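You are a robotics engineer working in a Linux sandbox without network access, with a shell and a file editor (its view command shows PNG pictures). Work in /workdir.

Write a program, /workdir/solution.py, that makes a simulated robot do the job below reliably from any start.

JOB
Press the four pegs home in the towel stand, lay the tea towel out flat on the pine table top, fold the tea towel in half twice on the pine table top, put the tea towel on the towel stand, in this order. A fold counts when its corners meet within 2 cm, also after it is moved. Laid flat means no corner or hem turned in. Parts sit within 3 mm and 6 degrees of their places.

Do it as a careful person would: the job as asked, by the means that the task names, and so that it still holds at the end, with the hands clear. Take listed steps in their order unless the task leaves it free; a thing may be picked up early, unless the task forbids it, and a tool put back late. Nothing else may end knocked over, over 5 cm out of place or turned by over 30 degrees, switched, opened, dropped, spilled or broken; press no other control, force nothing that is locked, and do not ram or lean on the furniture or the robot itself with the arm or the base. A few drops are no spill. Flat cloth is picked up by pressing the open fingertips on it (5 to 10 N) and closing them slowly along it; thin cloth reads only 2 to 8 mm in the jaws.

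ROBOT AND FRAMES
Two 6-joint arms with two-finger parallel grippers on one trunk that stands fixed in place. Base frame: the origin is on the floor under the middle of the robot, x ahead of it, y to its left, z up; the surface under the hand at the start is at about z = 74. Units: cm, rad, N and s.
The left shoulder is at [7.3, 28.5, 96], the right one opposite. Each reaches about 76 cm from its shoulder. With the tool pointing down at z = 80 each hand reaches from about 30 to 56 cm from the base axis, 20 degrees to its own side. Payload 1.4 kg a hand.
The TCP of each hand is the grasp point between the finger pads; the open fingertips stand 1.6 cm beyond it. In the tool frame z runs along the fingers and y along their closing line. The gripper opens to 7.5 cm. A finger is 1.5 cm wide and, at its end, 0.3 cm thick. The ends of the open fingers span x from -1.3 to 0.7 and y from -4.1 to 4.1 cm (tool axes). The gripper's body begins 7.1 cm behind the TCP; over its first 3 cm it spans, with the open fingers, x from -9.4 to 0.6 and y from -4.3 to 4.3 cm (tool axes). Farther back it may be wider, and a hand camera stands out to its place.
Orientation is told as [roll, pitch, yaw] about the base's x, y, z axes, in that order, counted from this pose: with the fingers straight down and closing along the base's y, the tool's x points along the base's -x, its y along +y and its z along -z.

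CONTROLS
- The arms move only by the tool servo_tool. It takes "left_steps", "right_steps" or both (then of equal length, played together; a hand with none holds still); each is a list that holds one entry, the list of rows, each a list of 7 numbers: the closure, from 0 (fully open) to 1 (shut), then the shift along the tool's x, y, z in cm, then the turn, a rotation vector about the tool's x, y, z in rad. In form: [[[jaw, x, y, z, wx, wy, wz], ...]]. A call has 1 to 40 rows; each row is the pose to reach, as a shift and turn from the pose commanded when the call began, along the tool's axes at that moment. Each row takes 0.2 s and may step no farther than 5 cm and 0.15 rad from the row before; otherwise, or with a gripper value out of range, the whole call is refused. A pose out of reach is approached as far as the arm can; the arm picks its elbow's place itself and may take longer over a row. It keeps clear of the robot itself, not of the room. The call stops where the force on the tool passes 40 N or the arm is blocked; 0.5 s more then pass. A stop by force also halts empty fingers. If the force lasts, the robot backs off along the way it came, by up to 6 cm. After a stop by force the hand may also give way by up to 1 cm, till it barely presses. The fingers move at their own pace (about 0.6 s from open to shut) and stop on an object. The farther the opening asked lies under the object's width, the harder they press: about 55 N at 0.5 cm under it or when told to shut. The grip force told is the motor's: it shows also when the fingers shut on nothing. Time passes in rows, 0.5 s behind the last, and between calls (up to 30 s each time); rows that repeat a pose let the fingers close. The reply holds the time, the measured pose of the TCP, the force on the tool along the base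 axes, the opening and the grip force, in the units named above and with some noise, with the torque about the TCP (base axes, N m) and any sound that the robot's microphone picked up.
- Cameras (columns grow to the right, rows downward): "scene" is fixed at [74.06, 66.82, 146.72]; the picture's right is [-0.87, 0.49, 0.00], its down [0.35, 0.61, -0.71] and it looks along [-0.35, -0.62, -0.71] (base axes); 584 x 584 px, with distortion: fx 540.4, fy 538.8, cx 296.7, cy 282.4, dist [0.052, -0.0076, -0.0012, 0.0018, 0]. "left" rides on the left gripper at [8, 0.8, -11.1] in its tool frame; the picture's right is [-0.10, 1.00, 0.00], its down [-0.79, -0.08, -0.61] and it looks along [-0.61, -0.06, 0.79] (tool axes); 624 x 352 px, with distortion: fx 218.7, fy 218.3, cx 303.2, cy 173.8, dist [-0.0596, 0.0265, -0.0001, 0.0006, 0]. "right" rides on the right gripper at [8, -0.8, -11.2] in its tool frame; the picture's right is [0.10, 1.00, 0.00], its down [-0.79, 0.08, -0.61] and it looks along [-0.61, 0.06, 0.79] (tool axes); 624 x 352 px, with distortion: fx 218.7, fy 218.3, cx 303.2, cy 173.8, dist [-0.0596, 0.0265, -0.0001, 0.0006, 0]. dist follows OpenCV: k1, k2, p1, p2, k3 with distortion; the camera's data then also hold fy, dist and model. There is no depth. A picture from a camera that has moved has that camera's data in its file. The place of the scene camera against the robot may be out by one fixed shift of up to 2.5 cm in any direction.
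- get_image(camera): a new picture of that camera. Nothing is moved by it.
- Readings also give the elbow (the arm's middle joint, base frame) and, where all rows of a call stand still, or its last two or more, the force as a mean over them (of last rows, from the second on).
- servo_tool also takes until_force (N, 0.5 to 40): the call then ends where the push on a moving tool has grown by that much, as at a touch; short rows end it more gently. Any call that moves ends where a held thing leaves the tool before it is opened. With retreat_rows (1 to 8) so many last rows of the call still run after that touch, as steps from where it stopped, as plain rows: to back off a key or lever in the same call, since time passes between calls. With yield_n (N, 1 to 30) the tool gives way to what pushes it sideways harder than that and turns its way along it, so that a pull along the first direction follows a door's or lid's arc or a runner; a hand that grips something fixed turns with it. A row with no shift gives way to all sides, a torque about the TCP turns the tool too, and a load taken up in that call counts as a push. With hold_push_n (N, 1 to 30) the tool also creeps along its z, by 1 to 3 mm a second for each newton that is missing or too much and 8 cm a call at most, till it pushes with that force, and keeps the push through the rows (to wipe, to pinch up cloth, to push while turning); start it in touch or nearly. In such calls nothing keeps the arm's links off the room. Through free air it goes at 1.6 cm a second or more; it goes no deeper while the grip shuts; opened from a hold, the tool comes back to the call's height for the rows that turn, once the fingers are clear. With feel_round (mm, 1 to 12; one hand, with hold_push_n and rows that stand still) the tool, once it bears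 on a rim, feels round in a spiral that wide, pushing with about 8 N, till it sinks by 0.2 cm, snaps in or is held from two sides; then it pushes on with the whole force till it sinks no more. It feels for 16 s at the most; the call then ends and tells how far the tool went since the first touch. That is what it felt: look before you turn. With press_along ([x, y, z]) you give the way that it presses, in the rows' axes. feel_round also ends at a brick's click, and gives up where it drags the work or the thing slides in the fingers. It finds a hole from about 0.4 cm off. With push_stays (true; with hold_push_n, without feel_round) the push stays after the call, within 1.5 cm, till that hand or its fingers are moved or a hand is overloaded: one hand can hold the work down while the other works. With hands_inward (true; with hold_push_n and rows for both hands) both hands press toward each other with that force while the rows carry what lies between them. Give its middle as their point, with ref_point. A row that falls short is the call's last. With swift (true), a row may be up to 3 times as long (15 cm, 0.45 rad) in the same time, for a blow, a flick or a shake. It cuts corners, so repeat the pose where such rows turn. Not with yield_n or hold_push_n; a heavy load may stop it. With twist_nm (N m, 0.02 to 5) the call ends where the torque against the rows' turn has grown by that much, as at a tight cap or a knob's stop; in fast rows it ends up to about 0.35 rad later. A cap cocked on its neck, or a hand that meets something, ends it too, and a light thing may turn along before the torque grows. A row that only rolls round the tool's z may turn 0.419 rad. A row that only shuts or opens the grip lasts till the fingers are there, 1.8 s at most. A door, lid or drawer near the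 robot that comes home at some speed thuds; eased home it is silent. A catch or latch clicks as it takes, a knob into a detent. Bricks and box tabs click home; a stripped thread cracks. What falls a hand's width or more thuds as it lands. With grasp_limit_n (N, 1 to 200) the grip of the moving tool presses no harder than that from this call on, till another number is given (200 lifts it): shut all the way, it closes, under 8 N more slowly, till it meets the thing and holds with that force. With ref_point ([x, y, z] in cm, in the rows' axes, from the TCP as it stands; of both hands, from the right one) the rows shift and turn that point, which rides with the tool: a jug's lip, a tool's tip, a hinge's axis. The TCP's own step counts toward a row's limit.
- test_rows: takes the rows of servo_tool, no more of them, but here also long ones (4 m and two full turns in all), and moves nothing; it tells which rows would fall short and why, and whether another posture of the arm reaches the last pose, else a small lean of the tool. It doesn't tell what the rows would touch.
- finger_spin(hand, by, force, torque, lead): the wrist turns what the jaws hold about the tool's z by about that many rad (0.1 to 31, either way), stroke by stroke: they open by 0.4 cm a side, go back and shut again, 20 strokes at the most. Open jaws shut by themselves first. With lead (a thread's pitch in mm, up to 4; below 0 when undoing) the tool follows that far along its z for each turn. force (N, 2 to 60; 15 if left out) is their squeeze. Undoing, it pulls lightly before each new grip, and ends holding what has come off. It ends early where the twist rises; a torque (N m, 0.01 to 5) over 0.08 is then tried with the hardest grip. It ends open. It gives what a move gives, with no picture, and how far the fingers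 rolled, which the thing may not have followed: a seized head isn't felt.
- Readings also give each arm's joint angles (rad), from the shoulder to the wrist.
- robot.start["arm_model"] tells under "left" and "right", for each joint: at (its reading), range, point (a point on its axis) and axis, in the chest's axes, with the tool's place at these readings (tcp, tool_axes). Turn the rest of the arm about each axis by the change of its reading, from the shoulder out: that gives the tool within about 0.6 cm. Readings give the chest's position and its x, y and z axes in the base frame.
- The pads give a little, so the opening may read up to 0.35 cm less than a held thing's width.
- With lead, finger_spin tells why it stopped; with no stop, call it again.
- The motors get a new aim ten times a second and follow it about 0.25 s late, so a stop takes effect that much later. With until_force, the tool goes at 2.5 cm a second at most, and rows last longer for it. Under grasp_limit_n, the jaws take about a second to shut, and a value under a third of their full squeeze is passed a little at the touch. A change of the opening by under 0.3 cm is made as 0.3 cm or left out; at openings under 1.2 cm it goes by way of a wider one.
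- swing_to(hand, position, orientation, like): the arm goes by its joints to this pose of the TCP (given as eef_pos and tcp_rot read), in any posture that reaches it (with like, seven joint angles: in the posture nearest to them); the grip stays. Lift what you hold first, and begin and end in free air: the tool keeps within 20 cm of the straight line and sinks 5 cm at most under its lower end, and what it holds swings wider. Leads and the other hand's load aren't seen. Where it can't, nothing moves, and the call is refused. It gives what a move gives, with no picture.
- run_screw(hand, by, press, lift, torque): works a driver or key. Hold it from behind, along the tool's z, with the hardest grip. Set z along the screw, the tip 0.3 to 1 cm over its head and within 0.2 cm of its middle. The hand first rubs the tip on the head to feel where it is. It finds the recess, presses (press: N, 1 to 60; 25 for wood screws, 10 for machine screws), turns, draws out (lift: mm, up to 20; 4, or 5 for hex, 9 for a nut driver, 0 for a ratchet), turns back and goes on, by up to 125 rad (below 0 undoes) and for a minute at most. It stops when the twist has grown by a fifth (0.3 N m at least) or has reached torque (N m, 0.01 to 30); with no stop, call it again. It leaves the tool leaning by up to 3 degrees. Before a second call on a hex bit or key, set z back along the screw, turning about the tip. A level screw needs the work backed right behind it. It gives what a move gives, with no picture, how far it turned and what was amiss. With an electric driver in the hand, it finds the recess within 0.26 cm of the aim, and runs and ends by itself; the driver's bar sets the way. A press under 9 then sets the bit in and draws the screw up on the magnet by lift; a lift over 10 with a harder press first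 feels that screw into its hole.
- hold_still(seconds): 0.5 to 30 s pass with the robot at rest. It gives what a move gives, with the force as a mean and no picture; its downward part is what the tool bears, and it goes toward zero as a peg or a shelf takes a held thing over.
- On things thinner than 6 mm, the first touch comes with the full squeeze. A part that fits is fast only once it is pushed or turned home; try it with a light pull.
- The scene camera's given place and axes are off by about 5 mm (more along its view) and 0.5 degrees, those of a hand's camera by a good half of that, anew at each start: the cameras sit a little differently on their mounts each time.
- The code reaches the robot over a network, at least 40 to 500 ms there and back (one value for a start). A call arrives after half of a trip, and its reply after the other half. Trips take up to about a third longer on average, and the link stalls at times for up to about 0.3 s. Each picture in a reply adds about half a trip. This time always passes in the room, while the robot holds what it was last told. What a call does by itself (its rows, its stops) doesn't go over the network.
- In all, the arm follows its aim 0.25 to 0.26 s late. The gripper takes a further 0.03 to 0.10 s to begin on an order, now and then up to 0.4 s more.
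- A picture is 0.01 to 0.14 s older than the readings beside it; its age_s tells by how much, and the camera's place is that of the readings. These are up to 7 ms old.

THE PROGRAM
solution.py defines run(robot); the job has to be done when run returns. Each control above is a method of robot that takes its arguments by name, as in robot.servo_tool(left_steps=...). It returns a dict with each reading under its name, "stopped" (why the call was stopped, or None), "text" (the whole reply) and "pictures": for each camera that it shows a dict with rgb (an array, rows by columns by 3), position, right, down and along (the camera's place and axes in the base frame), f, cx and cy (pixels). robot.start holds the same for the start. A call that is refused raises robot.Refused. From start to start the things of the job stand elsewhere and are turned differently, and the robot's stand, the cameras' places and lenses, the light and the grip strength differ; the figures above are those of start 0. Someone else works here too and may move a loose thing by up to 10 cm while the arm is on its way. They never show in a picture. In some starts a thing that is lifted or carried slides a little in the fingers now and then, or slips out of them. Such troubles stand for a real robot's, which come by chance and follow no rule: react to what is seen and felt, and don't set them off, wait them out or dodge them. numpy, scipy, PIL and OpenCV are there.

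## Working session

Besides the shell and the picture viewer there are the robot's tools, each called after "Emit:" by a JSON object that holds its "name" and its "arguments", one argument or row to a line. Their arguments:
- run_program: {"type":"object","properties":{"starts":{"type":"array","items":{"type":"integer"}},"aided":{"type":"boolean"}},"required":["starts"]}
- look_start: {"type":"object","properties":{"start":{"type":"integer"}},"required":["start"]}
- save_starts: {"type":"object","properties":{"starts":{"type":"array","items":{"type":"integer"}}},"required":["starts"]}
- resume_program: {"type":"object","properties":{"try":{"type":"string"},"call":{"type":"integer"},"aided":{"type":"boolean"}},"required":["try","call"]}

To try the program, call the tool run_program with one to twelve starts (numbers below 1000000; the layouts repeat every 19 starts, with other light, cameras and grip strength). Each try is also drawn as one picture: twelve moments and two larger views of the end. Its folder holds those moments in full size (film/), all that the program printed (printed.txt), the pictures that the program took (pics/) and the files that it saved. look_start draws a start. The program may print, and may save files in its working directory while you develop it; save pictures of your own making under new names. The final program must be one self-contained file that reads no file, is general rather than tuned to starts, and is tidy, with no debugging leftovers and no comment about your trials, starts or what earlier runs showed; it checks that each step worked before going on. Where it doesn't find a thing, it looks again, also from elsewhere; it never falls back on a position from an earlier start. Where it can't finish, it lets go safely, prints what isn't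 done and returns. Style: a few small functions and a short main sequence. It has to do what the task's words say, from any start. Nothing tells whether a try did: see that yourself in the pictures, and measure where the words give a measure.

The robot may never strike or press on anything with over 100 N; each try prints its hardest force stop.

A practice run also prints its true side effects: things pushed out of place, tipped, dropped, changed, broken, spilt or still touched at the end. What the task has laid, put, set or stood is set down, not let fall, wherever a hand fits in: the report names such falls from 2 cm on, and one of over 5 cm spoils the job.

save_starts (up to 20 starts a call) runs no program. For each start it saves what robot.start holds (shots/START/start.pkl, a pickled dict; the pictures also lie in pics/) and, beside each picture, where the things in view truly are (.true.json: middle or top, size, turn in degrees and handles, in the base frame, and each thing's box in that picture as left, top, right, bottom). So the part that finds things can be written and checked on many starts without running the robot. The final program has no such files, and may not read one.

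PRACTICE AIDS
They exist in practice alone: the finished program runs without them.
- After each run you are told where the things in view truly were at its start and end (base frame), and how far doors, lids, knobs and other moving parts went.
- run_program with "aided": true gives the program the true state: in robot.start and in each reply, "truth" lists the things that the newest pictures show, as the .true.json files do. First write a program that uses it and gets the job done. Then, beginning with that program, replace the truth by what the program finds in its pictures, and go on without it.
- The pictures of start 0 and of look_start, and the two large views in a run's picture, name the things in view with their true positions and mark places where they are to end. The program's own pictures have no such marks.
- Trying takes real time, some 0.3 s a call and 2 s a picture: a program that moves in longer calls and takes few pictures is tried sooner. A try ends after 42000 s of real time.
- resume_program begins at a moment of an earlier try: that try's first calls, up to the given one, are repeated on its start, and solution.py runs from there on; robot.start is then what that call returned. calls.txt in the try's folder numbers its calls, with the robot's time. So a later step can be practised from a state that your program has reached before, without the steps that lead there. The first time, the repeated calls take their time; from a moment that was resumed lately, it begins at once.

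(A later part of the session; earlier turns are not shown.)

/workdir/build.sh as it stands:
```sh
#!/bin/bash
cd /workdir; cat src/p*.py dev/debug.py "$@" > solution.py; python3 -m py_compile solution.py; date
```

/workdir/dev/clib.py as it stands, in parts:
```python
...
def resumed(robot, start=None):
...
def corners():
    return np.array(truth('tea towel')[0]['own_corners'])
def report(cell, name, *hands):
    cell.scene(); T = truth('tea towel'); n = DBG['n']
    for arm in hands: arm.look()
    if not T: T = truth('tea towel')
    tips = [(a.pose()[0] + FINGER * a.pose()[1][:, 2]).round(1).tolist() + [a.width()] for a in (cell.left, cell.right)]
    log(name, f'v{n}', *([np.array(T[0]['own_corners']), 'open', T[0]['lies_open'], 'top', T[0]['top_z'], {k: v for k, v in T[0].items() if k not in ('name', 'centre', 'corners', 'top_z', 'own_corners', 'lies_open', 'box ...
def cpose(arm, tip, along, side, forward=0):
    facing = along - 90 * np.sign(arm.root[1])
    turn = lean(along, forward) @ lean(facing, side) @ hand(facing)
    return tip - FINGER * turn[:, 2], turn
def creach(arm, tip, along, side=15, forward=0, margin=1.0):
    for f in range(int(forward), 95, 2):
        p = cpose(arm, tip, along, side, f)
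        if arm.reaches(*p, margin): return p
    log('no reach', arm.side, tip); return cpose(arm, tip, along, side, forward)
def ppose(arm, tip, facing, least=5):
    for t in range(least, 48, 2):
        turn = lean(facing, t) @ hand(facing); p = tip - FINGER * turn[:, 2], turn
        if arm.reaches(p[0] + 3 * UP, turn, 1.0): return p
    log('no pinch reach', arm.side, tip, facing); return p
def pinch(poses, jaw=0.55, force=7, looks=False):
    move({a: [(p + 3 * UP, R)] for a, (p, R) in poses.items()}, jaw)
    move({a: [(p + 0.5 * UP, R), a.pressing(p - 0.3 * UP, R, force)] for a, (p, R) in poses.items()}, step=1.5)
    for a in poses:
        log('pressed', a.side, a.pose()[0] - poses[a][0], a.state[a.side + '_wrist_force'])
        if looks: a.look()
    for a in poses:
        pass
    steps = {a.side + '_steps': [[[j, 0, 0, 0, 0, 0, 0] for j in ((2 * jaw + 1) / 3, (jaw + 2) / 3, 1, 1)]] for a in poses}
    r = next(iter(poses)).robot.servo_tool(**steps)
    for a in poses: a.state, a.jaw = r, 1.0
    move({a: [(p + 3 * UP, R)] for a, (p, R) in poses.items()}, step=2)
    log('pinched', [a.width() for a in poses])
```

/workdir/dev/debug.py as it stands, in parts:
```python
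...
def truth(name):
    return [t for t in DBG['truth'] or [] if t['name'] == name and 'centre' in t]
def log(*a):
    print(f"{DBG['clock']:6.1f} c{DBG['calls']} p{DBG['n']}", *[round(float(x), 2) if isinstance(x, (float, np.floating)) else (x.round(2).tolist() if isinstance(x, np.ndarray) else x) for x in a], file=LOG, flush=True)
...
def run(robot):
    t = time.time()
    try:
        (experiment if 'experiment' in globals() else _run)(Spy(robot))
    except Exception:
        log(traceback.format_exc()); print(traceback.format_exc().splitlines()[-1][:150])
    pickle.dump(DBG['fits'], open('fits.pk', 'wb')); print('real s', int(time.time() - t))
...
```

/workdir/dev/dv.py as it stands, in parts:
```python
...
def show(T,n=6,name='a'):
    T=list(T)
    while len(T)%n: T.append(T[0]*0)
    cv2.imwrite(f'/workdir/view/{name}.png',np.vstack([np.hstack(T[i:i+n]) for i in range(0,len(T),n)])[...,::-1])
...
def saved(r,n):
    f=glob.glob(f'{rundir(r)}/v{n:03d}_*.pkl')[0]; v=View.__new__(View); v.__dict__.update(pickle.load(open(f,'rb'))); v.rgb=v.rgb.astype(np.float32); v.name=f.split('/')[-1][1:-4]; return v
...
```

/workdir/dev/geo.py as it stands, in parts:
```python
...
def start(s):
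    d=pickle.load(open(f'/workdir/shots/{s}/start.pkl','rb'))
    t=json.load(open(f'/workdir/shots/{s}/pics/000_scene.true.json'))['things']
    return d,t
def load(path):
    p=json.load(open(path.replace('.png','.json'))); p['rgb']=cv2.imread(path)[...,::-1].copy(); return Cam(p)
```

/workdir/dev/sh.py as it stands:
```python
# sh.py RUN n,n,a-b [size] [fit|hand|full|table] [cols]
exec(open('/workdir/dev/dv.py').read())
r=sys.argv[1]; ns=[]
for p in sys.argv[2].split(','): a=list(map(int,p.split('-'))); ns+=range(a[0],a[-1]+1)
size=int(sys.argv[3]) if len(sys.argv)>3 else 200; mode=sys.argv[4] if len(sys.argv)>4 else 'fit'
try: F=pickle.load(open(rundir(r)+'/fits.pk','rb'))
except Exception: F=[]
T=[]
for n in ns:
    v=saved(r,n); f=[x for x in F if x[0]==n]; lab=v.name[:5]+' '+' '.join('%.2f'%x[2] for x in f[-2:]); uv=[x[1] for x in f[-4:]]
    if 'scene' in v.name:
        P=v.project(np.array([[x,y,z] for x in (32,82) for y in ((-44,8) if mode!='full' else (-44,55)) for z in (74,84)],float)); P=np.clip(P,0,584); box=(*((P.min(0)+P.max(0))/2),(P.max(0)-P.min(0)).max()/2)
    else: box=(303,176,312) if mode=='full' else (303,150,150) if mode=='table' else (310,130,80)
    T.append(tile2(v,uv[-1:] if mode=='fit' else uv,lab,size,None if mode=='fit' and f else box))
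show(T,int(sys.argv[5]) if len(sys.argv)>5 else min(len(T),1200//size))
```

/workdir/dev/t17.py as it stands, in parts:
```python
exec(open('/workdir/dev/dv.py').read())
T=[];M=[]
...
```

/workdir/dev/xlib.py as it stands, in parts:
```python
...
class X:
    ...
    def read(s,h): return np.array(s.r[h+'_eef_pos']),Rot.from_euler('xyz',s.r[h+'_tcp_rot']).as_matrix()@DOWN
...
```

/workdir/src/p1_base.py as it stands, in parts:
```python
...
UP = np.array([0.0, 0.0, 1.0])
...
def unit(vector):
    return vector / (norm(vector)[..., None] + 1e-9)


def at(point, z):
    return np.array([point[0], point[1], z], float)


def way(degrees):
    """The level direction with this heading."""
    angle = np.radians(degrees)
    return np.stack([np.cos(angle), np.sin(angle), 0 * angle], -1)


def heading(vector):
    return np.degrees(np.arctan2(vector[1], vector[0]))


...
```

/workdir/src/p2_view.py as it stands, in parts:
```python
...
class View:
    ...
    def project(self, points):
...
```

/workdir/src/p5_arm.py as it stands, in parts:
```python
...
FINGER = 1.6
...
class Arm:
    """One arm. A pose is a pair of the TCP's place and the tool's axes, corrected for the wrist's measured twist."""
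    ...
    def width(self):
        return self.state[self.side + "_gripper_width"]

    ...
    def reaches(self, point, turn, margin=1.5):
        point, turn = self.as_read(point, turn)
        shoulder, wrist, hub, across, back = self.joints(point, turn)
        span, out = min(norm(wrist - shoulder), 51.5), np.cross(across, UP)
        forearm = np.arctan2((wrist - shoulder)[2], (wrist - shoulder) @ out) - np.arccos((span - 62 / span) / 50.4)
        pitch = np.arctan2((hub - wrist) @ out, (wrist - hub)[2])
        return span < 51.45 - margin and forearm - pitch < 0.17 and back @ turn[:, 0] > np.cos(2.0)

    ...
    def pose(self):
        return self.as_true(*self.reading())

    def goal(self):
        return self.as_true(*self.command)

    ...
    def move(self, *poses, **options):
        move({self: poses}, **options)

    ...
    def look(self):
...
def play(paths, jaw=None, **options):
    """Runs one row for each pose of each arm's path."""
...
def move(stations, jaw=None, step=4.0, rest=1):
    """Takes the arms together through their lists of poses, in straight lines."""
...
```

Emit:
{"name": "resume_program", "arguments": {
  "try": "019_start0",
  "call": 180,
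  "aided": true
}}

```text
start 0: the program ran to its end; ended at 307 s after 37 calls; force stops 0; side effects: none; picture: runs/021_start0/film.png
truly, at the start (base frame, cm): towel stand middle [47.8, 27.0, 74.8], turned -93.0 degrees; pine peg middle [35.9, -19.9, 77.4], turned -88.0 degrees; pine peg middle [36.2, -25.0, 77.4], turned -88.0 degrees; pine peg middle [36.4, -30.2, 77.4], turned -88.0 degrees; pine peg middle [36.6, -35.4, 77.4], turned -88.0 degrees; tea towel middle [58.4, -30.1, 75.2], its own corners [[44.1, -16.2, 74.1], [46.0, -40.5, 74.1], [71.2, -42.8, 74.1], [70.9, -19.5, 74.1]], 48% lying open; pine table top top [69.5, 40.0, 74.0], turned -90.0 degrees; towel stand top [47.8, 27.0, 75.7], turned -93.0 degrees; peg tray middle [36.3, -27.6, 74.6], turned -88.0 degrees
truly, at the end (base frame, cm): towel stand middle [47.9, 27.0, 74.8], turned -94.0 degrees; pine peg middle [59.3, 14.1, 77.5], turned -38.0 degrees; pine peg middle [34.9, 15.6, 77.5], turned -42.0 degrees; pine peg middle [60.8, 38.5, 77.5], turned 0.0 degrees; pine peg middle [36.4, 40.0, 77.5], turned 28.0 degrees; tea towel middle [60.6, -20.1, 74.4], its own corners [[43.0, -5.5, 74.1], [47.1, -37.3, 74.1], [71.5, -34.7, 74.1], [67.8, -1.2, 74.1]], 77% lying open; pine table top top [69.5, 40.0, 74.0], turned -90.0 degrees; towel stand top [47.9, 27.0, 75.7], turned -94.0 degrees; peg tray middle [36.3, -27.7, 74.6], turned -88.0 degrees
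real s 158
```

```bash
cd /workdir && cut -c1-300 runs/021_start0/log.txt
```

```text
   0.0 c2 p1 start v1 [[44.1, -16.2, 74.1], [46.0, -40.5, 74.1], [71.2, -42.8, 74.1], [70.9, -19.5, 74.1]] open 0.48 top 78.5  tips [[29.3, 25.6, 97.3, 3.74], [29.4, -25.4, 97.5, 3.74]]
 254.8 c5 p1 pressed left [0.29, 0.29, 0.66] [-3.2, 4.2, 10.8]
 254.8 c5 p1 pressed right [-0.23, 0.25, 0.08] [-3.0, 0.7, 9.1]
 259.3 c7 p1 pinched [0.14, 0.21]
 259.3 c10 p4 pinched v2 [[45.1, -15.3, 75.4], [47.0, -40.2, 76.3], [71.2, -42.8, 74.1], [70.9, -19.5, 74.1]] open 0.49 top 78.5  tips [[45.4, -16.7, 76.3, 0.14], [47.0, -39.2, 76.4, 0.21]]
 265.2 c12 p5 hang v5 [[42.9, -5.2, 114.2], [48.8, -37.1, 113.8], [48.0, -39.8, 77.2], [44.9, -6.4, 77.2]] open 0.09 top 114.9  tips [[43.3, -5.9, 114.7, 0.14], [48.5, -36.2, 114.0, 0.2]]
 270.8 c15 p6 flung a v6 [[61.6, -1.9, 98.3], [67.5, -33.9, 97.8], [80.5, -33.4, 74.1], [77.3, -0.3, 74.1]] open 0.42 top 98.9  tips [[61.9, -2.6, 98.8, 0.14], [67.3, -33.0, 98.1, 0.2]]
 274.4 c17 p7 laid a v7 [[43.7, -4.4, 75.8], [48.9, -36.7, 75.4], [80.5, -33.4, 74.1], [77.3, -0.3, 74.1]] open 0.87 top 77.1  tips [[43.9, -5.8, 76.2, 0.14], [48.7, -35.9, 75.6, 0.18]]
 283.9 c21 p8 flung b v8 [[61.8, -2.0, 98.1], [67.4, -34.0, 97.3], [77.8, -33.4, 74.1], [77.9, -0.5, 74.1]] open 0.43 top 98.6  tips [[62.1, -2.6, 98.6, 0.14], [67.0, -32.8, 97.6, 0.18]]
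 287.5 c23 p9 laid b v9 [[43.8, -4.4, 75.7], [49.1, -36.7, 75.3], [77.9, -33.5, 74.1], [77.9, -0.5, 74.1]] open 0.87 top 77.2  tips [[44.0, -5.7, 76.2, 0.14], [48.8, -35.8, 75.6, 0.18]]
 296.8 c27 p10 flung c v10 [[61.9, -1.5, 98.0], [67.6, -33.7, 97.5], [71.5, -34.7, 74.4], [67.8, -1.2, 74.1]] open 0.29 top 98.5  tips [[62.2, -2.1, 98.5, 0.14], [67.3, -32.6, 97.8, 0.18]]
 300.4 c29 p11 laid c v11 [[43.9, -4.3, 75.8], [49.0, -36.8, 75.4], [71.5, -34.7, 74.1], [67.8, -1.2, 74.1]] open 0.74 top 76.9  tips [[44.0, -5.7, 76.3, 0.14], [48.7, -35.9, 75.6, 0.17]]
 302.3 c33 p14 open v12 [[43.0, -5.4, 74.1], [48.2, -37.2, 74.8], [71.5, -34.7, 74.1], [67.8, -1.2, 74.1]] open 0.76 top 77.2  tips [[43.8, -5.5, 76.1, 1.83], [48.7, -36.1, 75.6, 1.88]]
 306.1 c37 p17 off v15 [[43.0, -5.5, 74.1], [47.1, -37.3, 74.1], [71.5, -34.7, 74.1], [67.8, -1.2, 74.1]] open 0.77 top 77.2  tips [[35.5, -6.9, 89.1, 1.83], [40.9, -37.7, 89.2, 1.88]]
```

```bash
cd /workdir && cat > dev/top.py <<'E'
# top.py RUN n,n [size] [x0,x1,y0,y1] : top-down maps with true corners
exec(open('/workdir/dev/dv.py').read())
r=sys.argv[1]; ns=[]
for p in sys.argv[2].split(','): a=list(map(int,p.split('-'))); ns+=range(a[0],a[-1]+1)
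size=int(sys.argv[3]) if len(sys.argv)>3 else 250
box=list(map(float,sys.argv[4].split(','))) if len(sys.argv)>4 else [32,92,-46,14]
T=[]
for n in ns:
    v=saved(r,n); k=size/(box[3]-box[2]); xs=box[1]-np.arange(int((box[1]-box[0])*k))/k; ys=box[3]-np.arange(size)/k
    g=np.stack(np.meshgrid(xs,ys,indexing='ij'),-1); z=box[4] if len(box)>4 else 74.15; g=np.dstack([g,np.full(g.shape[:2],z)])
    uv=v.project(g).astype(np.float32); o=cv2.remap(v.rgb.astype(np.uint8),uv[...,0],uv[...,1],cv2.INTER_CUBIC)
    for t in v.truth or []:
        if t['name']=='tea towel':
            for c in t['own_corners']: cv2.circle(o,(int((box[3]-c[1])*k*16),int((box[1]-c[0])*k*16)),24,(0,255,0) if c[2]<78 else (0,90,255),-1,cv2.LINE_AA,4)
    cv2.putText(o,v.name[:5],(3,13),0,0.45,(0,90,255),1); T.append(o)
show(T,min(len(T),1400//size))
E
cat > dev/stack.py <<'E'
import cv2,numpy as np,sys,subprocess,shlex
ims=[]
for a in sys.argv[1:]:
    a=shlex.split(a); s='sh'
    if a[0]=='top': s=a.pop(0)
    subprocess.run(['python3',f'/workdir/dev/{s}.py']+a); ims.append(cv2.imread('/workdir/view/a.png'))
W=max(i.shape[1] for i in ims); cv2.imwrite('/workdir/view/a.png',np.vstack([np.pad(i,((0,0),(0,W-i.shape[1]),(0,0))) for i in ims]))
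E
python3 dev/stack.py "021 3,4,5,6,13,14 220 table" "top 021 7,9,11,15 330"
```

```text
(no output)
```

View /workdir/view/a.png

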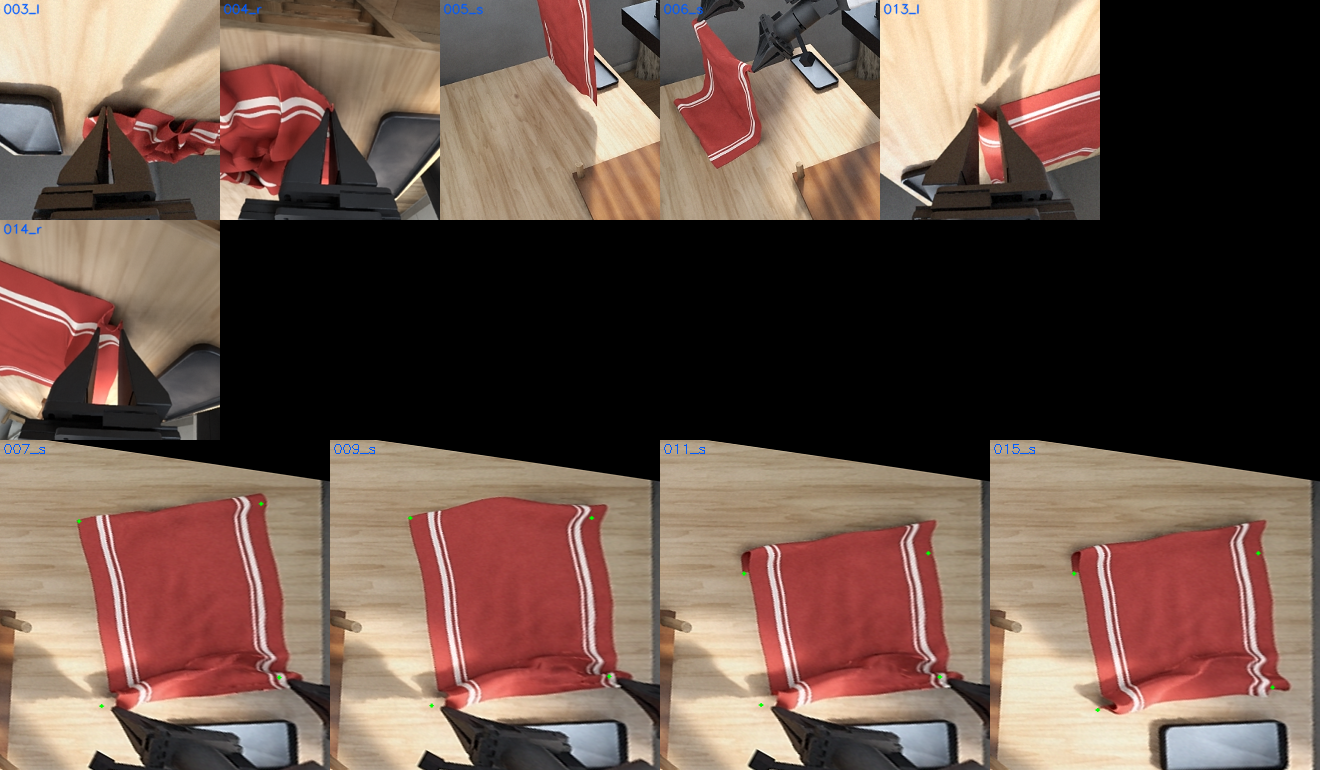

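```bash
cd /workdir && cat > dev/t18.py <<'E'
exec(open('/workdir/dev/dv.py').read()); exec(open('/workdir/dev/clib.py').read())
class Rb: start=pickle.load(open('/workdir/shots/0/start.pkl','rb'))
L,R=Arm(Rb,'left'),Arm(Rb,'right')
if __name__=='__main__':
  for th in (5,10,15):
    o=np.array([46.,-21,74]); u,v=way(th),way(th+90)
    for arm,s,sides in ((L,1,(20,35)),(R,-1,(0,15))):
        for side in sides:
            out=[]
            for h in (44,40,30,20,10):
                best=max(((d,-f) for d in range(0,40) for f in range(0,96,6) if arm.reaches(*cpose(arm,o+d*u+s*15.7*v+h*UP,th,side,f),1.0)),default=None); out.append((h,best))
            lo=[min((d for d in range(-30,5) if arm.reaches(*cpose(arm,o+d*u+s*15.7*v+43*UP,th,side,f),1.0)),default=None) for f in (40,50,60,70)]
            print(th,arm.side,side,out,lo)
E
python3 dev/t18.py
```

```text
5 left 20 [(44, (24, -90)), (40, (26, -90)), (30, (29, -90)), (20, (30, -84)), (10, (29, -72))] [None, -22, -26, -28]
5 left 35 [(44, (26, -90)), (40, (28, -90)), (30, (31, -84)), (20, (32, -78)), (10, (31, -72))] [-30, -30, -30, -30]
5 right 0 [(44, (32, -90)), (40, (33, -90)), (30, (36, -90)), (20, (37, -90)), (10, (36, -78))] [-19, -18, -18, -19]
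5 right 15 [(44, (31, -90)), (40, (33, -90)), (30, (36, -90)), (20, (36, -78)), (10, (35, -72))] [-8, -8, -9, -12]
10 left 20 [(44, (26, -90)), (40, (28, -90)), (30, (32, -90)), (20, (33, -90)), (10, (31, -72))] [None, None, -19, -23]
10 left 35 [(44, (29, -90)), (40, (31, -90)), (30, (34, -84)), (20, (35, -78)), (10, (34, -72))] [-29, -30, -30, -30]
10 right 0 [(44, (31, -90)), (40, (32, -90)), (30, (35, -84)), (20, (36, -84)), (10, (35, -78))] [-13, -13, -14, -16]
10 right 15 [(44, (30, -90)), (40, (32, -90)), (30, (35, -90)), (20, (35, -78)), (10, (34, -72))] [-1, -3, -5, -8]
15 left 20 [(44, (28, -90)), (40, (31, -90)), (30, (35, -90)), (20, (35, -78)), (10, (34, -72))] [None, None, -7, -16]
15 left 35 [(44, (32, -90)), (40, (34, -90)), (30, (38, -90)), (20, (38, -78)), (10, (37, -72))] [-18, -23, -27, -29]
15 right 0 [(44, (30, -90)), (40, (32, -90)), (30, (34, -84)), (20, (35, -84)), (10, (34, -72))] [-7, -8, -11, -14]
15 right 15 [(44, (29, -90)), (40, (31, -90)), (30, (34, -90)), (20, (34, -78)), (10, (33, -72))] [None, 3, 0, -5]
```

```bash
cd /workdir && sed -n 181,200p runs/021_start0/calls.txt | tr '\n' ';'; cat > dev/c2.py <<'E'
def experiment(robot):
    cell = resumed(robot); L, R = cell.left, cell.right
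    th = 12; o = np.array([45.3, -21, 74]); u, v = way(th), way(th + 90)
    def both(d, h, f=0, half=15.8):
        k = min(h / 20, 1)
        return {L: creach(L, o + d * u + half * v + h * UP, th, 15 + 20 * k, f), R: creach(R, o + d * u - half * v + h * UP, th, 0, f)}
    def go(*ps, **k): move({a: [p[a] for p in ps] for a in (L, R)}, **k)
    for name, P in (('a', [(2, 43, 68), (16, 42, 80), (30, 41, 90), (30, 41, 90), (30, 33, 80), (27, 25, 65)]),
                    ('b', [(2, 43, 68), (16, 42, 80), (30, 41, 90), (30, 41, 90), (30, 39, 88), (28, 30, 75), (25, 23, 62)]),
                    ('c', [(-2, 43, 66), (9, 42, 74), (20, 42, 82), (30, 41, 90), (30, 41, 90), (30, 34, 80), (27, 25, 65)]),
                    ('d', [(2, 43, 68), (16, 42, 80), (30, 41, 90), (30, 41, 90), (29, 39, 88), (22, 30, 70), (15, 21, 50)])):
        go(both(-2, 43, 58), both(-11, 43, 58), step=2.5, rest=6)
        rows = [both(*p) for p in P]
        play({a: [r[a] for r in rows] for a in (L, R)}, swift=True)
        report(cell, 'flung ' + name)
        go(both(14, 19, 45), both(7, 12, 30), both(2.5, 6, 20), both(0, 1.2, 15), step=3)
        report(cell, 'laid ' + name)
        if name != 'd': go(both(0, 20, 25), both(0, 43, 58), step=3)
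    move({a: [a.goal()] * 2 for a in (L, R)}, 0.75)
    move({a: [(a.goal()[0] + 3 * UP - 1.5 * u, a.goal()[1]), (a.goal()[0] + 14 * UP - 8 * u, a.goal()[1])] for a in (L, R)}, step=2)
    report(cell, 'off', L, R)
E
./build.sh dev/clib.py dev/c2.py
```

```text
181 247.2 s get_image;182 247.6 s get_image;183 251.0 s servo_tool;184 252.7 s servo_tool;185 254.8 s servo_tool;186 257.4 s servo_tool;187 259.3 s servo_tool;188 259.5 s get_image;189 259.8 s get_image;190 260.1 s get_image;191 265.2 s servo_tool;192 265.4 s get_image;193 268.8 s servo_tool;194 270.8 s servo_tool;195 270.9 s get_image;196 274.4 s servo_tool;197 274.6 s get_image;198 278.4 s servo_tool;199 281.8 s servo_tool;200 283.9 s servo_tool;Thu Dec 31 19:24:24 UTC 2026
```

Emit:
{"name": "resume_program", "arguments": {
  "try": "021_start0",
  "call": 191,
  "aided": true
}}

```text
start 0: the program ran to its end; ended at 320 s after 29 calls; force stops 0; side effects: none; picture: runs/022_start0/film.png
truly, at the start (base frame, cm): towel stand middle [47.8, 27.0, 74.8], turned -93.0 degrees; pine peg middle [35.9, -19.9, 77.4], turned -88.0 degrees; pine peg middle [36.2, -25.0, 77.4], turned -88.0 degrees; pine peg middle [36.4, -30.2, 77.4], turned -88.0 degrees; pine peg middle [36.6, -35.4, 77.4], turned -88.0 degrees; tea towel middle [58.4, -30.1, 75.2], its own corners [[44.1, -16.2, 74.1], [46.0, -40.5, 74.1], [71.2, -42.8, 74.1], [70.9, -19.5, 74.1]], 48% lying open; pine table top top [69.5, 40.0, 74.0], turned -90.0 degrees; towel stand top [47.8, 27.0, 75.7], turned -93.0 degrees; peg tray middle [36.3, -27.6, 74.6], turned -88.0 degrees
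truly, at the end (base frame, cm): towel stand middle [47.9, 27.0, 74.8], turned -94.0 degrees; pine peg middle [59.3, 14.1, 77.5], turned -38.0 degrees; pine peg middle [34.9, 15.6, 77.5], turned -42.0 degrees; pine peg middle [60.8, 38.5, 77.5], turned 0.0 degrees; pine peg middle [36.4, 40.0, 77.5], turned 28.0 degrees; tea towel middle [60.0, -19.9, 74.2], its own corners [[41.4, -6.2, 74.6], [49.9, -37.7, 74.1], [81.1, -32.3, 74.1], [73.6, 0.4, 74.1]], 84% lying open; pine table top top [69.5, 40.0, 74.0], turned -90.0 degrees; towel stand top [47.9, 27.0, 75.7], turned -94.0 degrees; peg tray middle [36.3, -27.7, 74.6], turned -88.0 degrees
real s 163
```

```bash
cd /workdir && cut -c1-250 runs/022_start0/log.txt; python3 dev/stack.py "top 022 2,4,6,8,9 280"
```

```text
 271.0 c4 p1 flung a v1 [[68.5, 0.7, 99.1], [75.7, -31.3, 99.2], [90.3, -30.5, 74.1], [81.9, 2.1, 74.1]] open 0.41 top 100.1  tips [[68.6, 0.1, 99.6, 0.14], [75.5, -30.4, 99.6, 0.2]]
 275.0 c6 p2 laid a v2 [[43.0, -4.5, 75.9], [49.9, -36.8, 76.1], [87.1, -31.5, 74.1], [80.4, 1.6, 74.1]] open 0.98 top 77.4  tips [[43.2, -5.8, 76.3, 0.14], [49.7, -36.0, 76.2, 0.18]]
 284.6 c10 p3 flung b v3 [[66.8, 0.5, 97.2], [73.8, -31.6, 97.4], [85.9, -31.9, 74.1], [83.0, 1.7, 74.1]] open 0.43 top 98.4  tips [[66.9, -0.1, 97.8, 0.14], [73.6, -30.7, 97.7, 0.17]]
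 288.4 c12 p4 laid b v4 [[42.9, -4.5, 75.8], [50.1, -36.8, 76.1], [86.5, -31.7, 74.1], [80.2, 1.4, 74.1]] open 0.98 top 77.4  tips [[43.2, -5.8, 76.3, 0.14], [49.9, -36.0, 76.1, 0.17]]
 297.8 c16 p5 flung c v5 [[68.5, 1.0, 98.8], [75.8, -31.0, 99.7], [85.5, -31.1, 74.1], [82.3, 2.0, 74.1]] open 0.38 top 100.8  tips [[68.6, 0.4, 99.3, 0.14], [75.6, -30.1, 100.1, 0.15]]
 301.9 c18 p6 laid c v6 [[42.9, -4.4, 75.8], [50.0, -36.8, 75.9], [86.6, -31.4, 74.1], [80.1, 1.5, 74.1]] open 0.98 top 77.3  tips [[43.1, -5.7, 76.2, 0.14], [49.8, -36.0, 76.0, 0.15]]
 311.2 c22 p7 flung d v7 [[56.8, -1.9, 94.7], [64.1, -34.0, 95.2], [81.2, -32.2, 74.1], [73.6, 0.4, 74.1]] open 0.49 top 96.4  tips [[57.0, -2.6, 95.4, 0.14], [63.9, -33.1, 95.3, 0.15]]
 314.4 c24 p8 laid d v8 [[43.0, -4.5, 75.8], [50.0, -37.0, 75.9], [81.1, -32.3, 74.1], [73.6, 0.4, 74.1]] open 0.83 top 77.4  tips [[43.2, -5.8, 76.3, 0.15], [49.8, -36.1, 76.0, 0.15]]
 319.0 c29 p11 off v9 [[41.4, -6.2, 74.6], [49.9, -37.7, 74.1], [81.1, -32.3, 74.1], [73.6, 0.4, 74.1]] open 0.84 top 76.7  tips [[34.6, -6.8, 88.9, 1.85], [41.6, -38.4, 89.6, 1.85]]
```

View /workdir/view/a.png

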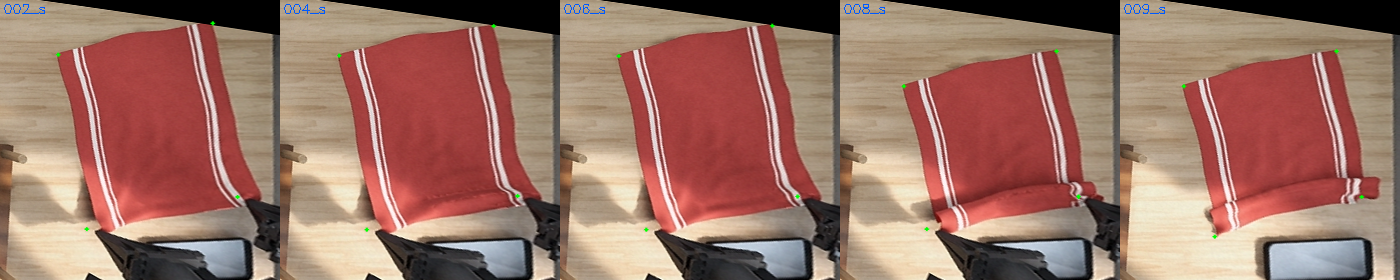

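```bash
cd /workdir && sed -n 192,222p runs/022_start0/calls.txt | tr '\n' ';'; cat > dev/c3.py <<'E'
def experiment(robot):
    cell = resumed(robot); L, R = cell.left, cell.right
    def frame():
        c = corners(); u = unit(at(c[2] + c[3] - c[0] - c[1], 0)); return c, u, np.cross(UP, u), heading(u)
    c, u, v, th = frame()
    def release(jaw, back):
        move({a: [a.goal()] for a in (L, R)}, jaw)
        move({a: [(a.goal()[0] + 1.0 * UP - back * u, a.goal()[1]), (a.goal()[0] + 6 * UP - back * u, a.goal()[1])] for a in (L, R)}, step=2)
    release(0.75, 1.5)
    report(cell, 'released', L, R)
    for jaw, inset, side, force, tilt, back in ((0.55, 2.2, 1.0, 7, 5, 1.5), (0.4, 3.0, 1.0, 7, 5, 2.5), (0.55, 1.2, 1.0, 7, 5, 1.0), (0.55, 2.2, 1.0, 4, 20, 0), (0.4, 3.0, 2.0, 7, 30, 2.5), (0.55, 3.8, 1.0, 7, 5, 2.5), (0.55, 2.2, 0.2, 7, 5, 1.5), (0.3, 2.2, 1.0, 10, 5, 1.5)):
        c, u, v, th = frame(); op = 7.5 * (1 - jaw)
        tips = {L: at(c[0], 74) + (inset - op / 2) * u - side * v, R: at(c[1], 74) + (inset - op / 2) * u + side * v}
        poses = {L: ppose(L, tips[L], th - 90, tilt), R: ppose(R, tips[R], th + 90, tilt)}
        log('TEST jaw', jaw, 'inset', inset, 'side', side, 'force', force, 'tilt', tilt, 'back', back)
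        pinch(poses, jaw, force)
        L.look(); R.look(); c1 = corners()
        log('   in hand', *[np.array([u, v, UP]) @ (c1[i] - a.pose()[0] - FINGER * a.pose()[1][:, 2]) for i, a in enumerate((L, R))])
        move({L: [cpose(L, tips[L] + op / 2 * u + 0.9 * UP, th, 15, 20)], R: [cpose(R, tips[R] + op / 2 * u + 0.9 * UP, th, 5, 20)]}, step=2)
        release(0.75, back)
        L.look(); R.look(); c2 = corners()
        log('   moved by', *[np.array([u, v, UP]) @ (c2[i] - at(c[i], 74.1)) for i in range(2)], truth('tea towel')[0]['lies_open'], truth('tea towel')[0]['top_z'])
    report(cell, 'end')
E
./build.sh dev/clib.py dev/c3.py
```

```text
192 265.4 s get_image;193 268.8 s servo_tool;194 271.0 s servo_tool;195 271.2 s get_image;196 275.0 s servo_tool;197 275.2 s get_image;198 279.3 s servo_tool;199 282.2 s servo_tool;200 284.6 s servo_tool;201 284.8 s get_image;202 288.4 s servo_tool;203 288.6 s get_image;204 292.6 s servo_tool;205 295.6 s servo_tool;206 297.8 s servo_tool;207 298.0 s get_image;208 301.9 s servo_tool;209 302.1 s get_image;210 306.1 s servo_tool;211 309.0 s servo_tool;212 311.2 s servo_tool;213 311.4 s get_image;214 314.4 s servo_tool;215 314.6 s get_image;216 316.3 s servo_tool;217 319.0 s servo_tool;218 319.2 s get_image;219 319.5 s get_image;220 319.9 s get_image;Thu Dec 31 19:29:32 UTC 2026
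```

Emit:
{"name": "resume_program", "arguments": {
  "try": "022_start0",
  "call": 196,
  "aided": true
}}

```text
start 0: the program ran to its end; ended at 323 s after 32 calls; force stops 0; side effects: none; picture: runs/023_start0/film.png
truly, at the start (base frame, cm): towel stand middle [47.8, 27.0, 74.8], turned -93.0 degrees; pine peg middle [35.9, -19.9, 77.4], turned -88.0 degrees; pine peg middle [36.2, -25.0, 77.4], turned -88.0 degrees; pine peg middle [36.4, -30.2, 77.4], turned -88.0 degrees; pine peg middle [36.6, -35.4, 77.4], turned -88.0 degrees; tea towel middle [58.4, -30.1, 75.2], its own corners [[44.1, -16.2, 74.1], [46.0, -40.5, 74.1], [71.2, -42.8, 74.1], [70.9, -19.5, 74.1]], 48% lying open; pine table top top [69.5, 40.0, 74.0], turned -90.0 degrees; towel stand top [47.8, 27.0, 75.7], turned -93.0 degrees; peg tray middle [36.3, -27.6, 74.6], turned -88.0 degrees
truly, at the end (base frame, cm): towel stand middle [47.9, 27.0, 74.8], turned -94.0 degrees; pine peg middle [59.3, 14.1, 77.5], turned -38.0 degrees; pine peg middle [34.9, 15.6, 77.5], turned -42.0 degrees; pine peg middle [60.8, 38.5, 77.5], turned 0.0 degrees; pine peg middle [36.4, 40.0, 77.5], turned 28.0 degrees; tea towel middle [62.4, -19.3, 74.1], its own corners [[39.6, -6.9, 74.8], [46.2, -38.8, 74.1], [85.1, -31.3, 74.1], [77.0, 1.8, 74.1]], 100% lying open; pine table top top [69.5, 40.0, 74.0], turned -90.0 degrees; towel stand top [47.9, 27.0, 75.7], turned -94.0 degrees; peg tray middle [36.3, -27.7, 74.6], turned -88.0 degrees
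<run_path>.Trouble: stopped in row 5 (left hand): the held thing left the tool; the commanded pose is now the measured one
real s 105
```

```bash
cd /workdir && cut -c7-230 runs/023_start0/log.txt | sed 's/^ *c[0-9]* p/p/'; python3 dev/stack.py "023 2,4,6,8,10,12,14,16,18 155 hand 9" "023 3,5,7,9,11,13,15,17,19 155 hand 9" "023 20,22,24,26,28,30,32,34,36 155 hand 9" "023 21,23,25,27,29,31,33,35 155 hand 9"
```

```text
p3 released v1 [[41.3, -5.8, 74.6], [48.1, -38.2, 74.1], [87.1, -31.5, 74.1], [80.4, 1.6, 74.1]] open 1.0 top 75.0  tips [[41.2, -5.4, 81.1, 1.83], [48.2, -36.8, 81.6, 1.88]]
p3 TEST jaw 0.55 inset 2.2 side 1.0 force 7 tilt 5 back 1.5
p3 pressed left [-0.7, 0.71, 0.34] [2.9, -3.6, 11.8]
p3 pressed right [-0.14, -0.71, 0.09] [-1.5, -0.2, 9.8]
p3 pinched [0.2, 0.2]
p5    in hand [0.07, 0.01, 0.27] [-0.3, 1.27, -1.81]
p7    moved by [-0.44, -0.73, 1.2] [-0.61, 0.01, 0.0] 1.0 75.3
p7 TEST jaw 0.4 inset 3.0 side 1.0 force 7 tilt 5 back 2.5
p7 pressed left [-0.58, 0.63, 0.3] [2.3, -3.4, 11.9]
p7 pressed right [-0.13, -0.88, 0.1] [-1.5, -0.7, 10.2]
p7 pinched [0.1, 0.08]
p9    in hand [0.11, -0.1, 0.53] [-0.41, 1.22, -1.64]
p11    moved by [-0.47, -0.32, 1.2] [0.16, -0.23, 0.0] 0.99 75.7
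p11 TEST jaw 0.55 inset 1.2 side 1.0 force 7 tilt 5 back 1.0
p11 pressed left [-0.64, 0.64, 0.29] [-8.0, 7.8, 10.6]
p11 pressed right [-0.26, -0.9, 0.07] [-1.7, -0.4, 10.3]
p11   !! servo_tool None stopped in row 5 (left hand): the held thing left the tool; the commanded pose is now the measured one
p11 Traceback (most recent call last):
 "solution.py", line 708, in run
xperiment if 'experiment' in globals() else _run)(Spy(robot))
~~~~~~~~~~~~~~~~~~~~~~~~~~~~~~~~~~~~~~~~~~~~~~~~~^^^^^^^^^^^^
 "solution.py", line 790, in experiment
nch(poses, jaw, force)
~~~^^^^^^^^^^^^^^^^^^^
 "solution.py", line 773, in pinch
ve({a: [(p + 3 * UP, R)] for a, (p, R) in poses.items()}, step=2)
~~^^^^^^^^^^^^^^^^^^^^^^^^^^^^^^^^^^^^^^^^^^^^^^^^^^^^^^^^^^^^^^^
 "solution.py", line 431, in move
ay({arm: path[1:] + path[-1:] * rest for arm, path in paths.items()}, jaw)
~~^^^^^^^^^^^^^^^^^^^^^^^^^^^^^^^^^^^^^^^^^^^^^^^^^^^^^^^^^^^^^^^^^^^^^^^^
 "solution.py", line 416, in play
ise Trouble(stopped)
ath>.Trouble: stopped in row 5 (left hand): the held thing left the tool; the commanded pose is now the measured one
Traceback (most recent call last):
  File "/workdir/dev/sh.py", line 10, in <module>
    v=saved(r,n); f=[x for x in F if x[0]==n]; lab=v.name[:5]+' '+' '.join('%.2f'%x[2] for x in f[-2:]); uv=[x[1] for x in f[-4:]]
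  File "<string>", line 20, in saved
IndexError: list index out of range
Traceback (most recent call last):
  File "/workdir/dev/sh.py", line 10, in <module>
    v=saved(r,n); f=[x for x in F if x[0]==n]; lab=v.name[:5]+' '+' '.join('%.2f'%x[2] for x in f[-2:]); uv=[x[1] for x in f[-4:]]
  File "<string>", line 20, in saved
IndexError: list index out of range
Traceback (most recent call last):
  File "/workdir/dev/sh.py", line 10, in <module>
    v=saved(r,n); f=[x for x in F if x[0]==n]; lab=v.name[:5]+' '+' '.join('%.2f'%x[2] for x in f[-2:]); uv=[x[1] for x in f[-4:]]
  File "<string>", line 20, in saved
IndexError: list index out of range
Traceback (most recent call last):
  File "/workdir/dev/sh.py", line 10, in <module>
    v=saved(r,n); f=[x for x in F if x[0]==n]; lab=v.name[:5]+' '+' '.join('%.2f'%x[2] for x in f[-2:]); uv=[x[1] for x in f[-4:]]
  File "<string>", line 20, in saved
IndexError: list index out of range
```

View /workdir/view/a.png

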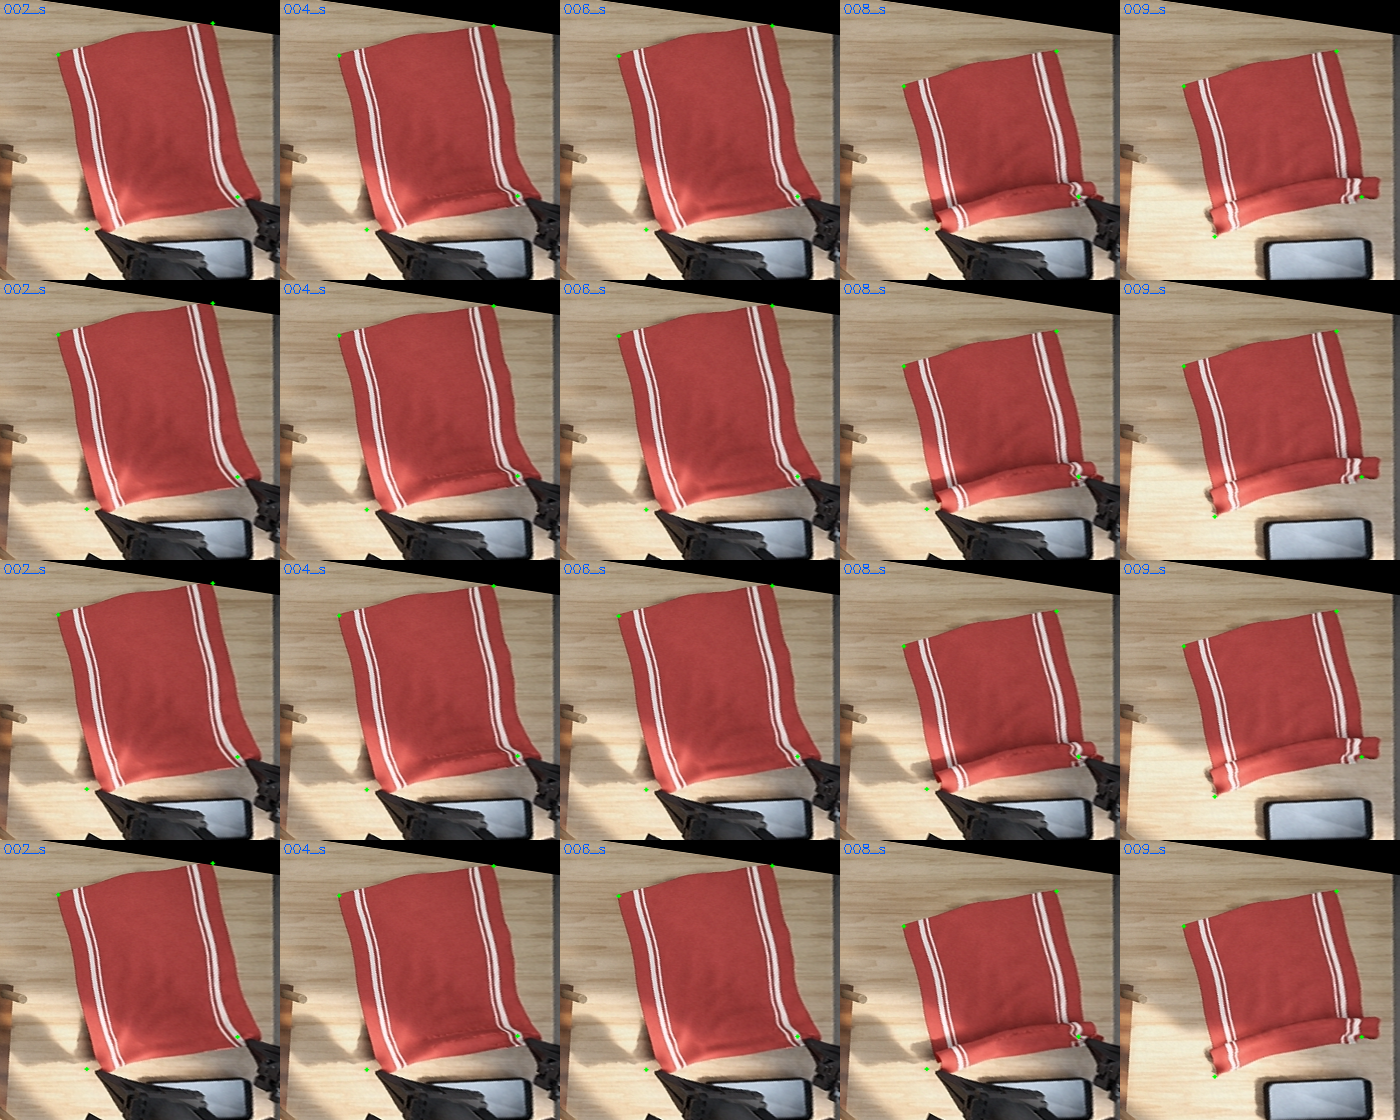

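```bash
cd /workdir && sed -i 's/^for n in ns:$/for n in [n for n in ns if glob.glob(f"{rundir(r)}\/v{n:03d}_*")]:/' dev/sh.py dev/top.py && sed -i "s/^    subprocess.run(\['python3',f'\/workdir\/dev\/{s}.py'\]+a); ims.append(cv2.imread('\/workdir\/view\/a.png'))/    if subprocess.run(['python3',f'\/workdir\/dev\/{s}.py']+a,stderr=subprocess.DEVNULL).returncode==0: ims.append(cv2.imread('\/workdir\/view\/a.png'))/; s/^W=max/ims=ims or [np.zeros((20,20,3),np.uint8)]\nW=max/" dev/stack.py && python3 dev/stack.py "023 2,4,6,8,10 240 hand" "023 3,5,7,9,11 240 hand"
```

```text
(no output)
```

View /workdir/view/a.png

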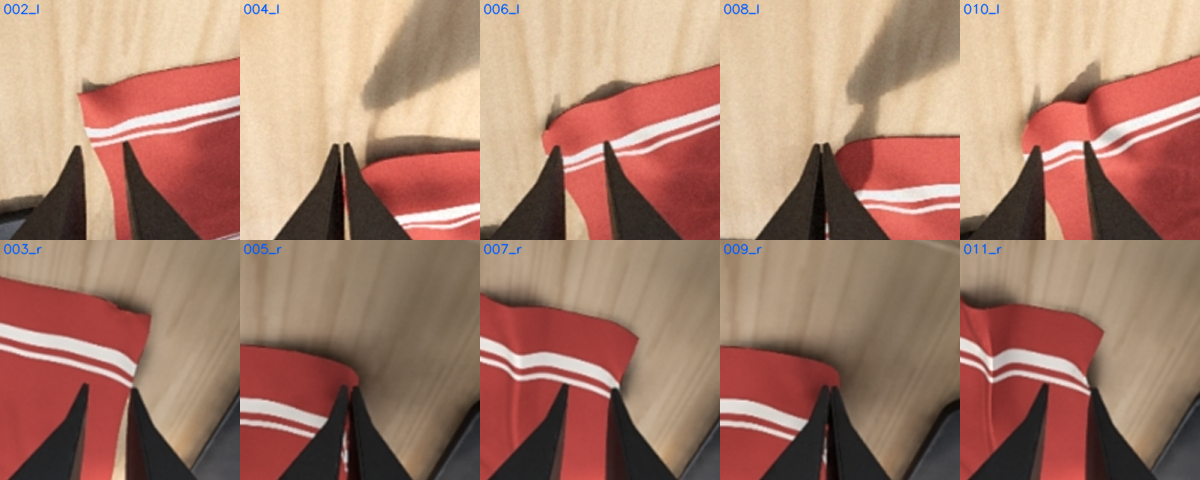

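```bash
cd /workdir && python3 - <<'E'
s=open('dev/sh.py').read()
s=s.replace("    if 'scene' in v.name:","""    if mode in ('hand','table','tip','full') and v.truth: uv=uv+[v.project(np.array(t['own_corners'])) for t in v.truth if t['name']=='tea towel']
    if mode=='tip' and 'scene' not in v.name:
        p,Rr=v.pose; uv=uv+[v.project(p+np.array([[x,y*v.width/2,1.6] for x in (-1.3,0.7) for y in (-1,1)])@Rr.T)]
    if 'scene' in v.name:""").replace("else (310,130,80)","else (310,120,45) if mode=='tip' else (310,130,80)")
open('dev/sh.py','w').write(s)
E
python3 dev/stack.py "023 2,4,6,8,10 240 tip" "023 3,5,7,9,11 240 tip"
```

```text
(no output)
```

View /workdir/view/a.png

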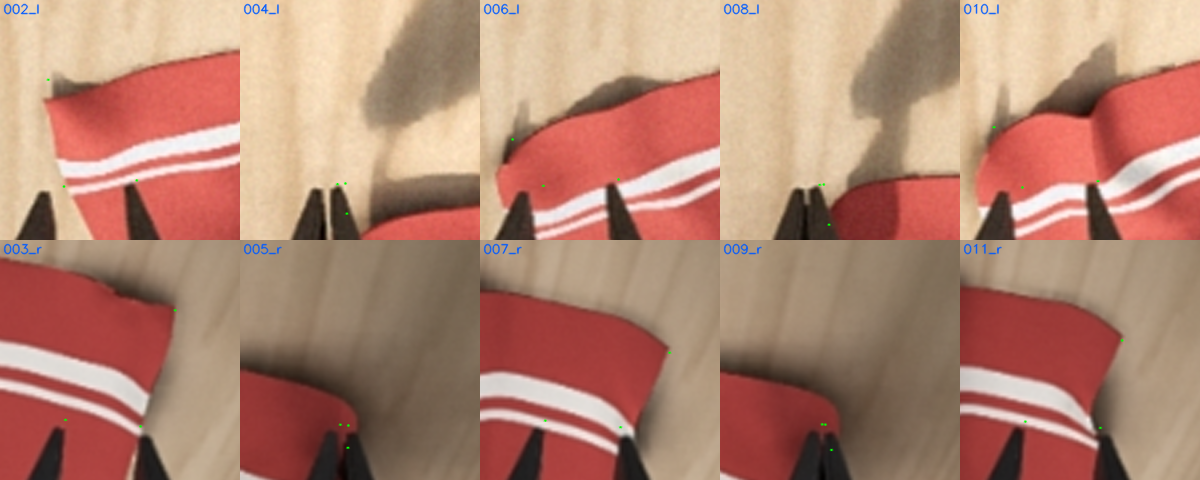

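```bash
cd /workdir && python3 - <<'E'
s=open('dev/clib.py').read()
s=s.replace("""    move({a: [(p + 3 * UP, R)] for a, (p, R) in poses.items()}, step=2)
    log('pinched', [a.width() for a in poses])""","""    w = [a.width() for a in poses]
    for _ in range(3):
        try: move({a: [(p + lift * UP, R)] for a, (p, R) in poses.items()}, step=2); break
        except Trouble: pass
    log('pinched', w, [a.width() for a in poses])""").replace("looks=False):","looks=False, lift=3):").replace("        log('pressed', a.side, a.pose()[0] - poses[a][0], a.state[a.side + '_wrist_force'])\n","").replace("    for a in poses:\n        pass\n","    log('pressed', *[(a.pose()[0] - poses[a][0]).round(1) for a in poses])\n")
open('dev/clib.py','w').write(s)
s=open('dev/c3.py').read()
import re
s=re.sub(r"in \(\(0.55, 2.2.*\)\):","in ((0.55, 3.8, 1.2, 7, 5, 2.0), (0.4, 4.8, 1.2, 7, 5, 2.5), (0.65, 3.0, 1.2, 7, 5, 1.5), (0.55, 3.8, 1.2, 4, 5, 0), (0.55, 3.8, 1.2, 7, 32, 2.0), (0.55, 3.0, 1.2, 7, 32, 2), (0.55, 3.0, 2.0, 7, 15, 2), (0.4, 4.8, 2.0, 7, 32, 2.5), (0.55, 3.8, 2.0, 11, 15, 2)):",s)
s=s.replace("pinch(poses, jaw, force)","pinch(poses, jaw, force, lift=6)").replace("+ op / 2 * u + 0.9 * UP","+ (op / 2 - 0.3) * u + 0.9 * UP")
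open('dev/c3.py','w').write(s)
E
./build.sh dev/clib.py dev/c3.py
```

```text
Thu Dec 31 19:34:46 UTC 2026
```

Emit:
{"name": "resume_program", "arguments": {
  "try": "022_start0",
  "call": 196,
  "aided": true
}}

```text
start 0: the program ran to its end; ended at 358 s after 51 calls; force stops 0; side effects: none; picture: runs/024_start0/film.png
truly, at the start (base frame, cm): towel stand middle [47.8, 27.0, 74.8], turned -93.0 degrees; pine peg middle [35.9, -19.9, 77.4], turned -88.0 degrees; pine peg middle [36.2, -25.0, 77.4], turned -88.0 degrees; pine peg middle [36.4, -30.2, 77.4], turned -88.0 degrees; pine peg middle [36.6, -35.4, 77.4], turned -88.0 degrees; tea towel middle [58.4, -30.1, 75.2], its own corners [[44.1, -16.2, 74.1], [46.0, -40.5, 74.1], [71.2, -42.8, 74.1], [70.9, -19.5, 74.1]], 48% lying open; pine table top top [69.5, 40.0, 74.0], turned -90.0 degrees; towel stand top [47.8, 27.0, 75.7], turned -93.0 degrees; peg tray middle [36.3, -27.6, 74.6], turned -88.0 degrees
truly, at the end (base frame, cm): towel stand middle [47.9, 27.0, 74.8], turned -94.0 degrees; pine peg middle [59.3, 14.1, 77.5], turned -38.0 degrees; pine peg middle [34.9, 15.6, 77.5], turned -42.0 degrees; pine peg middle [60.8, 38.5, 77.5], turned 0.0 degrees; pine peg middle [36.4, 40.0, 77.5], turned 28.0 degrees; tea towel middle [60.9, -22.1, 74.2], its own corners [[37.6, -9.9, 74.6], [48.7, -40.6, 74.6], [82.6, -35.2, 74.1], [76.3, -1.8, 74.1]], 96% lying open; pine table top top [69.5, 40.0, 74.0], turned -90.0 degrees; towel stand top [47.9, 27.0, 75.7], turned -94.0 degrees; peg tray middle [36.3, -27.7, 74.6], turned -88.0 degrees
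<run_path>.Trouble: right hand out of reach, approached as far as the arm can
real s 215
```

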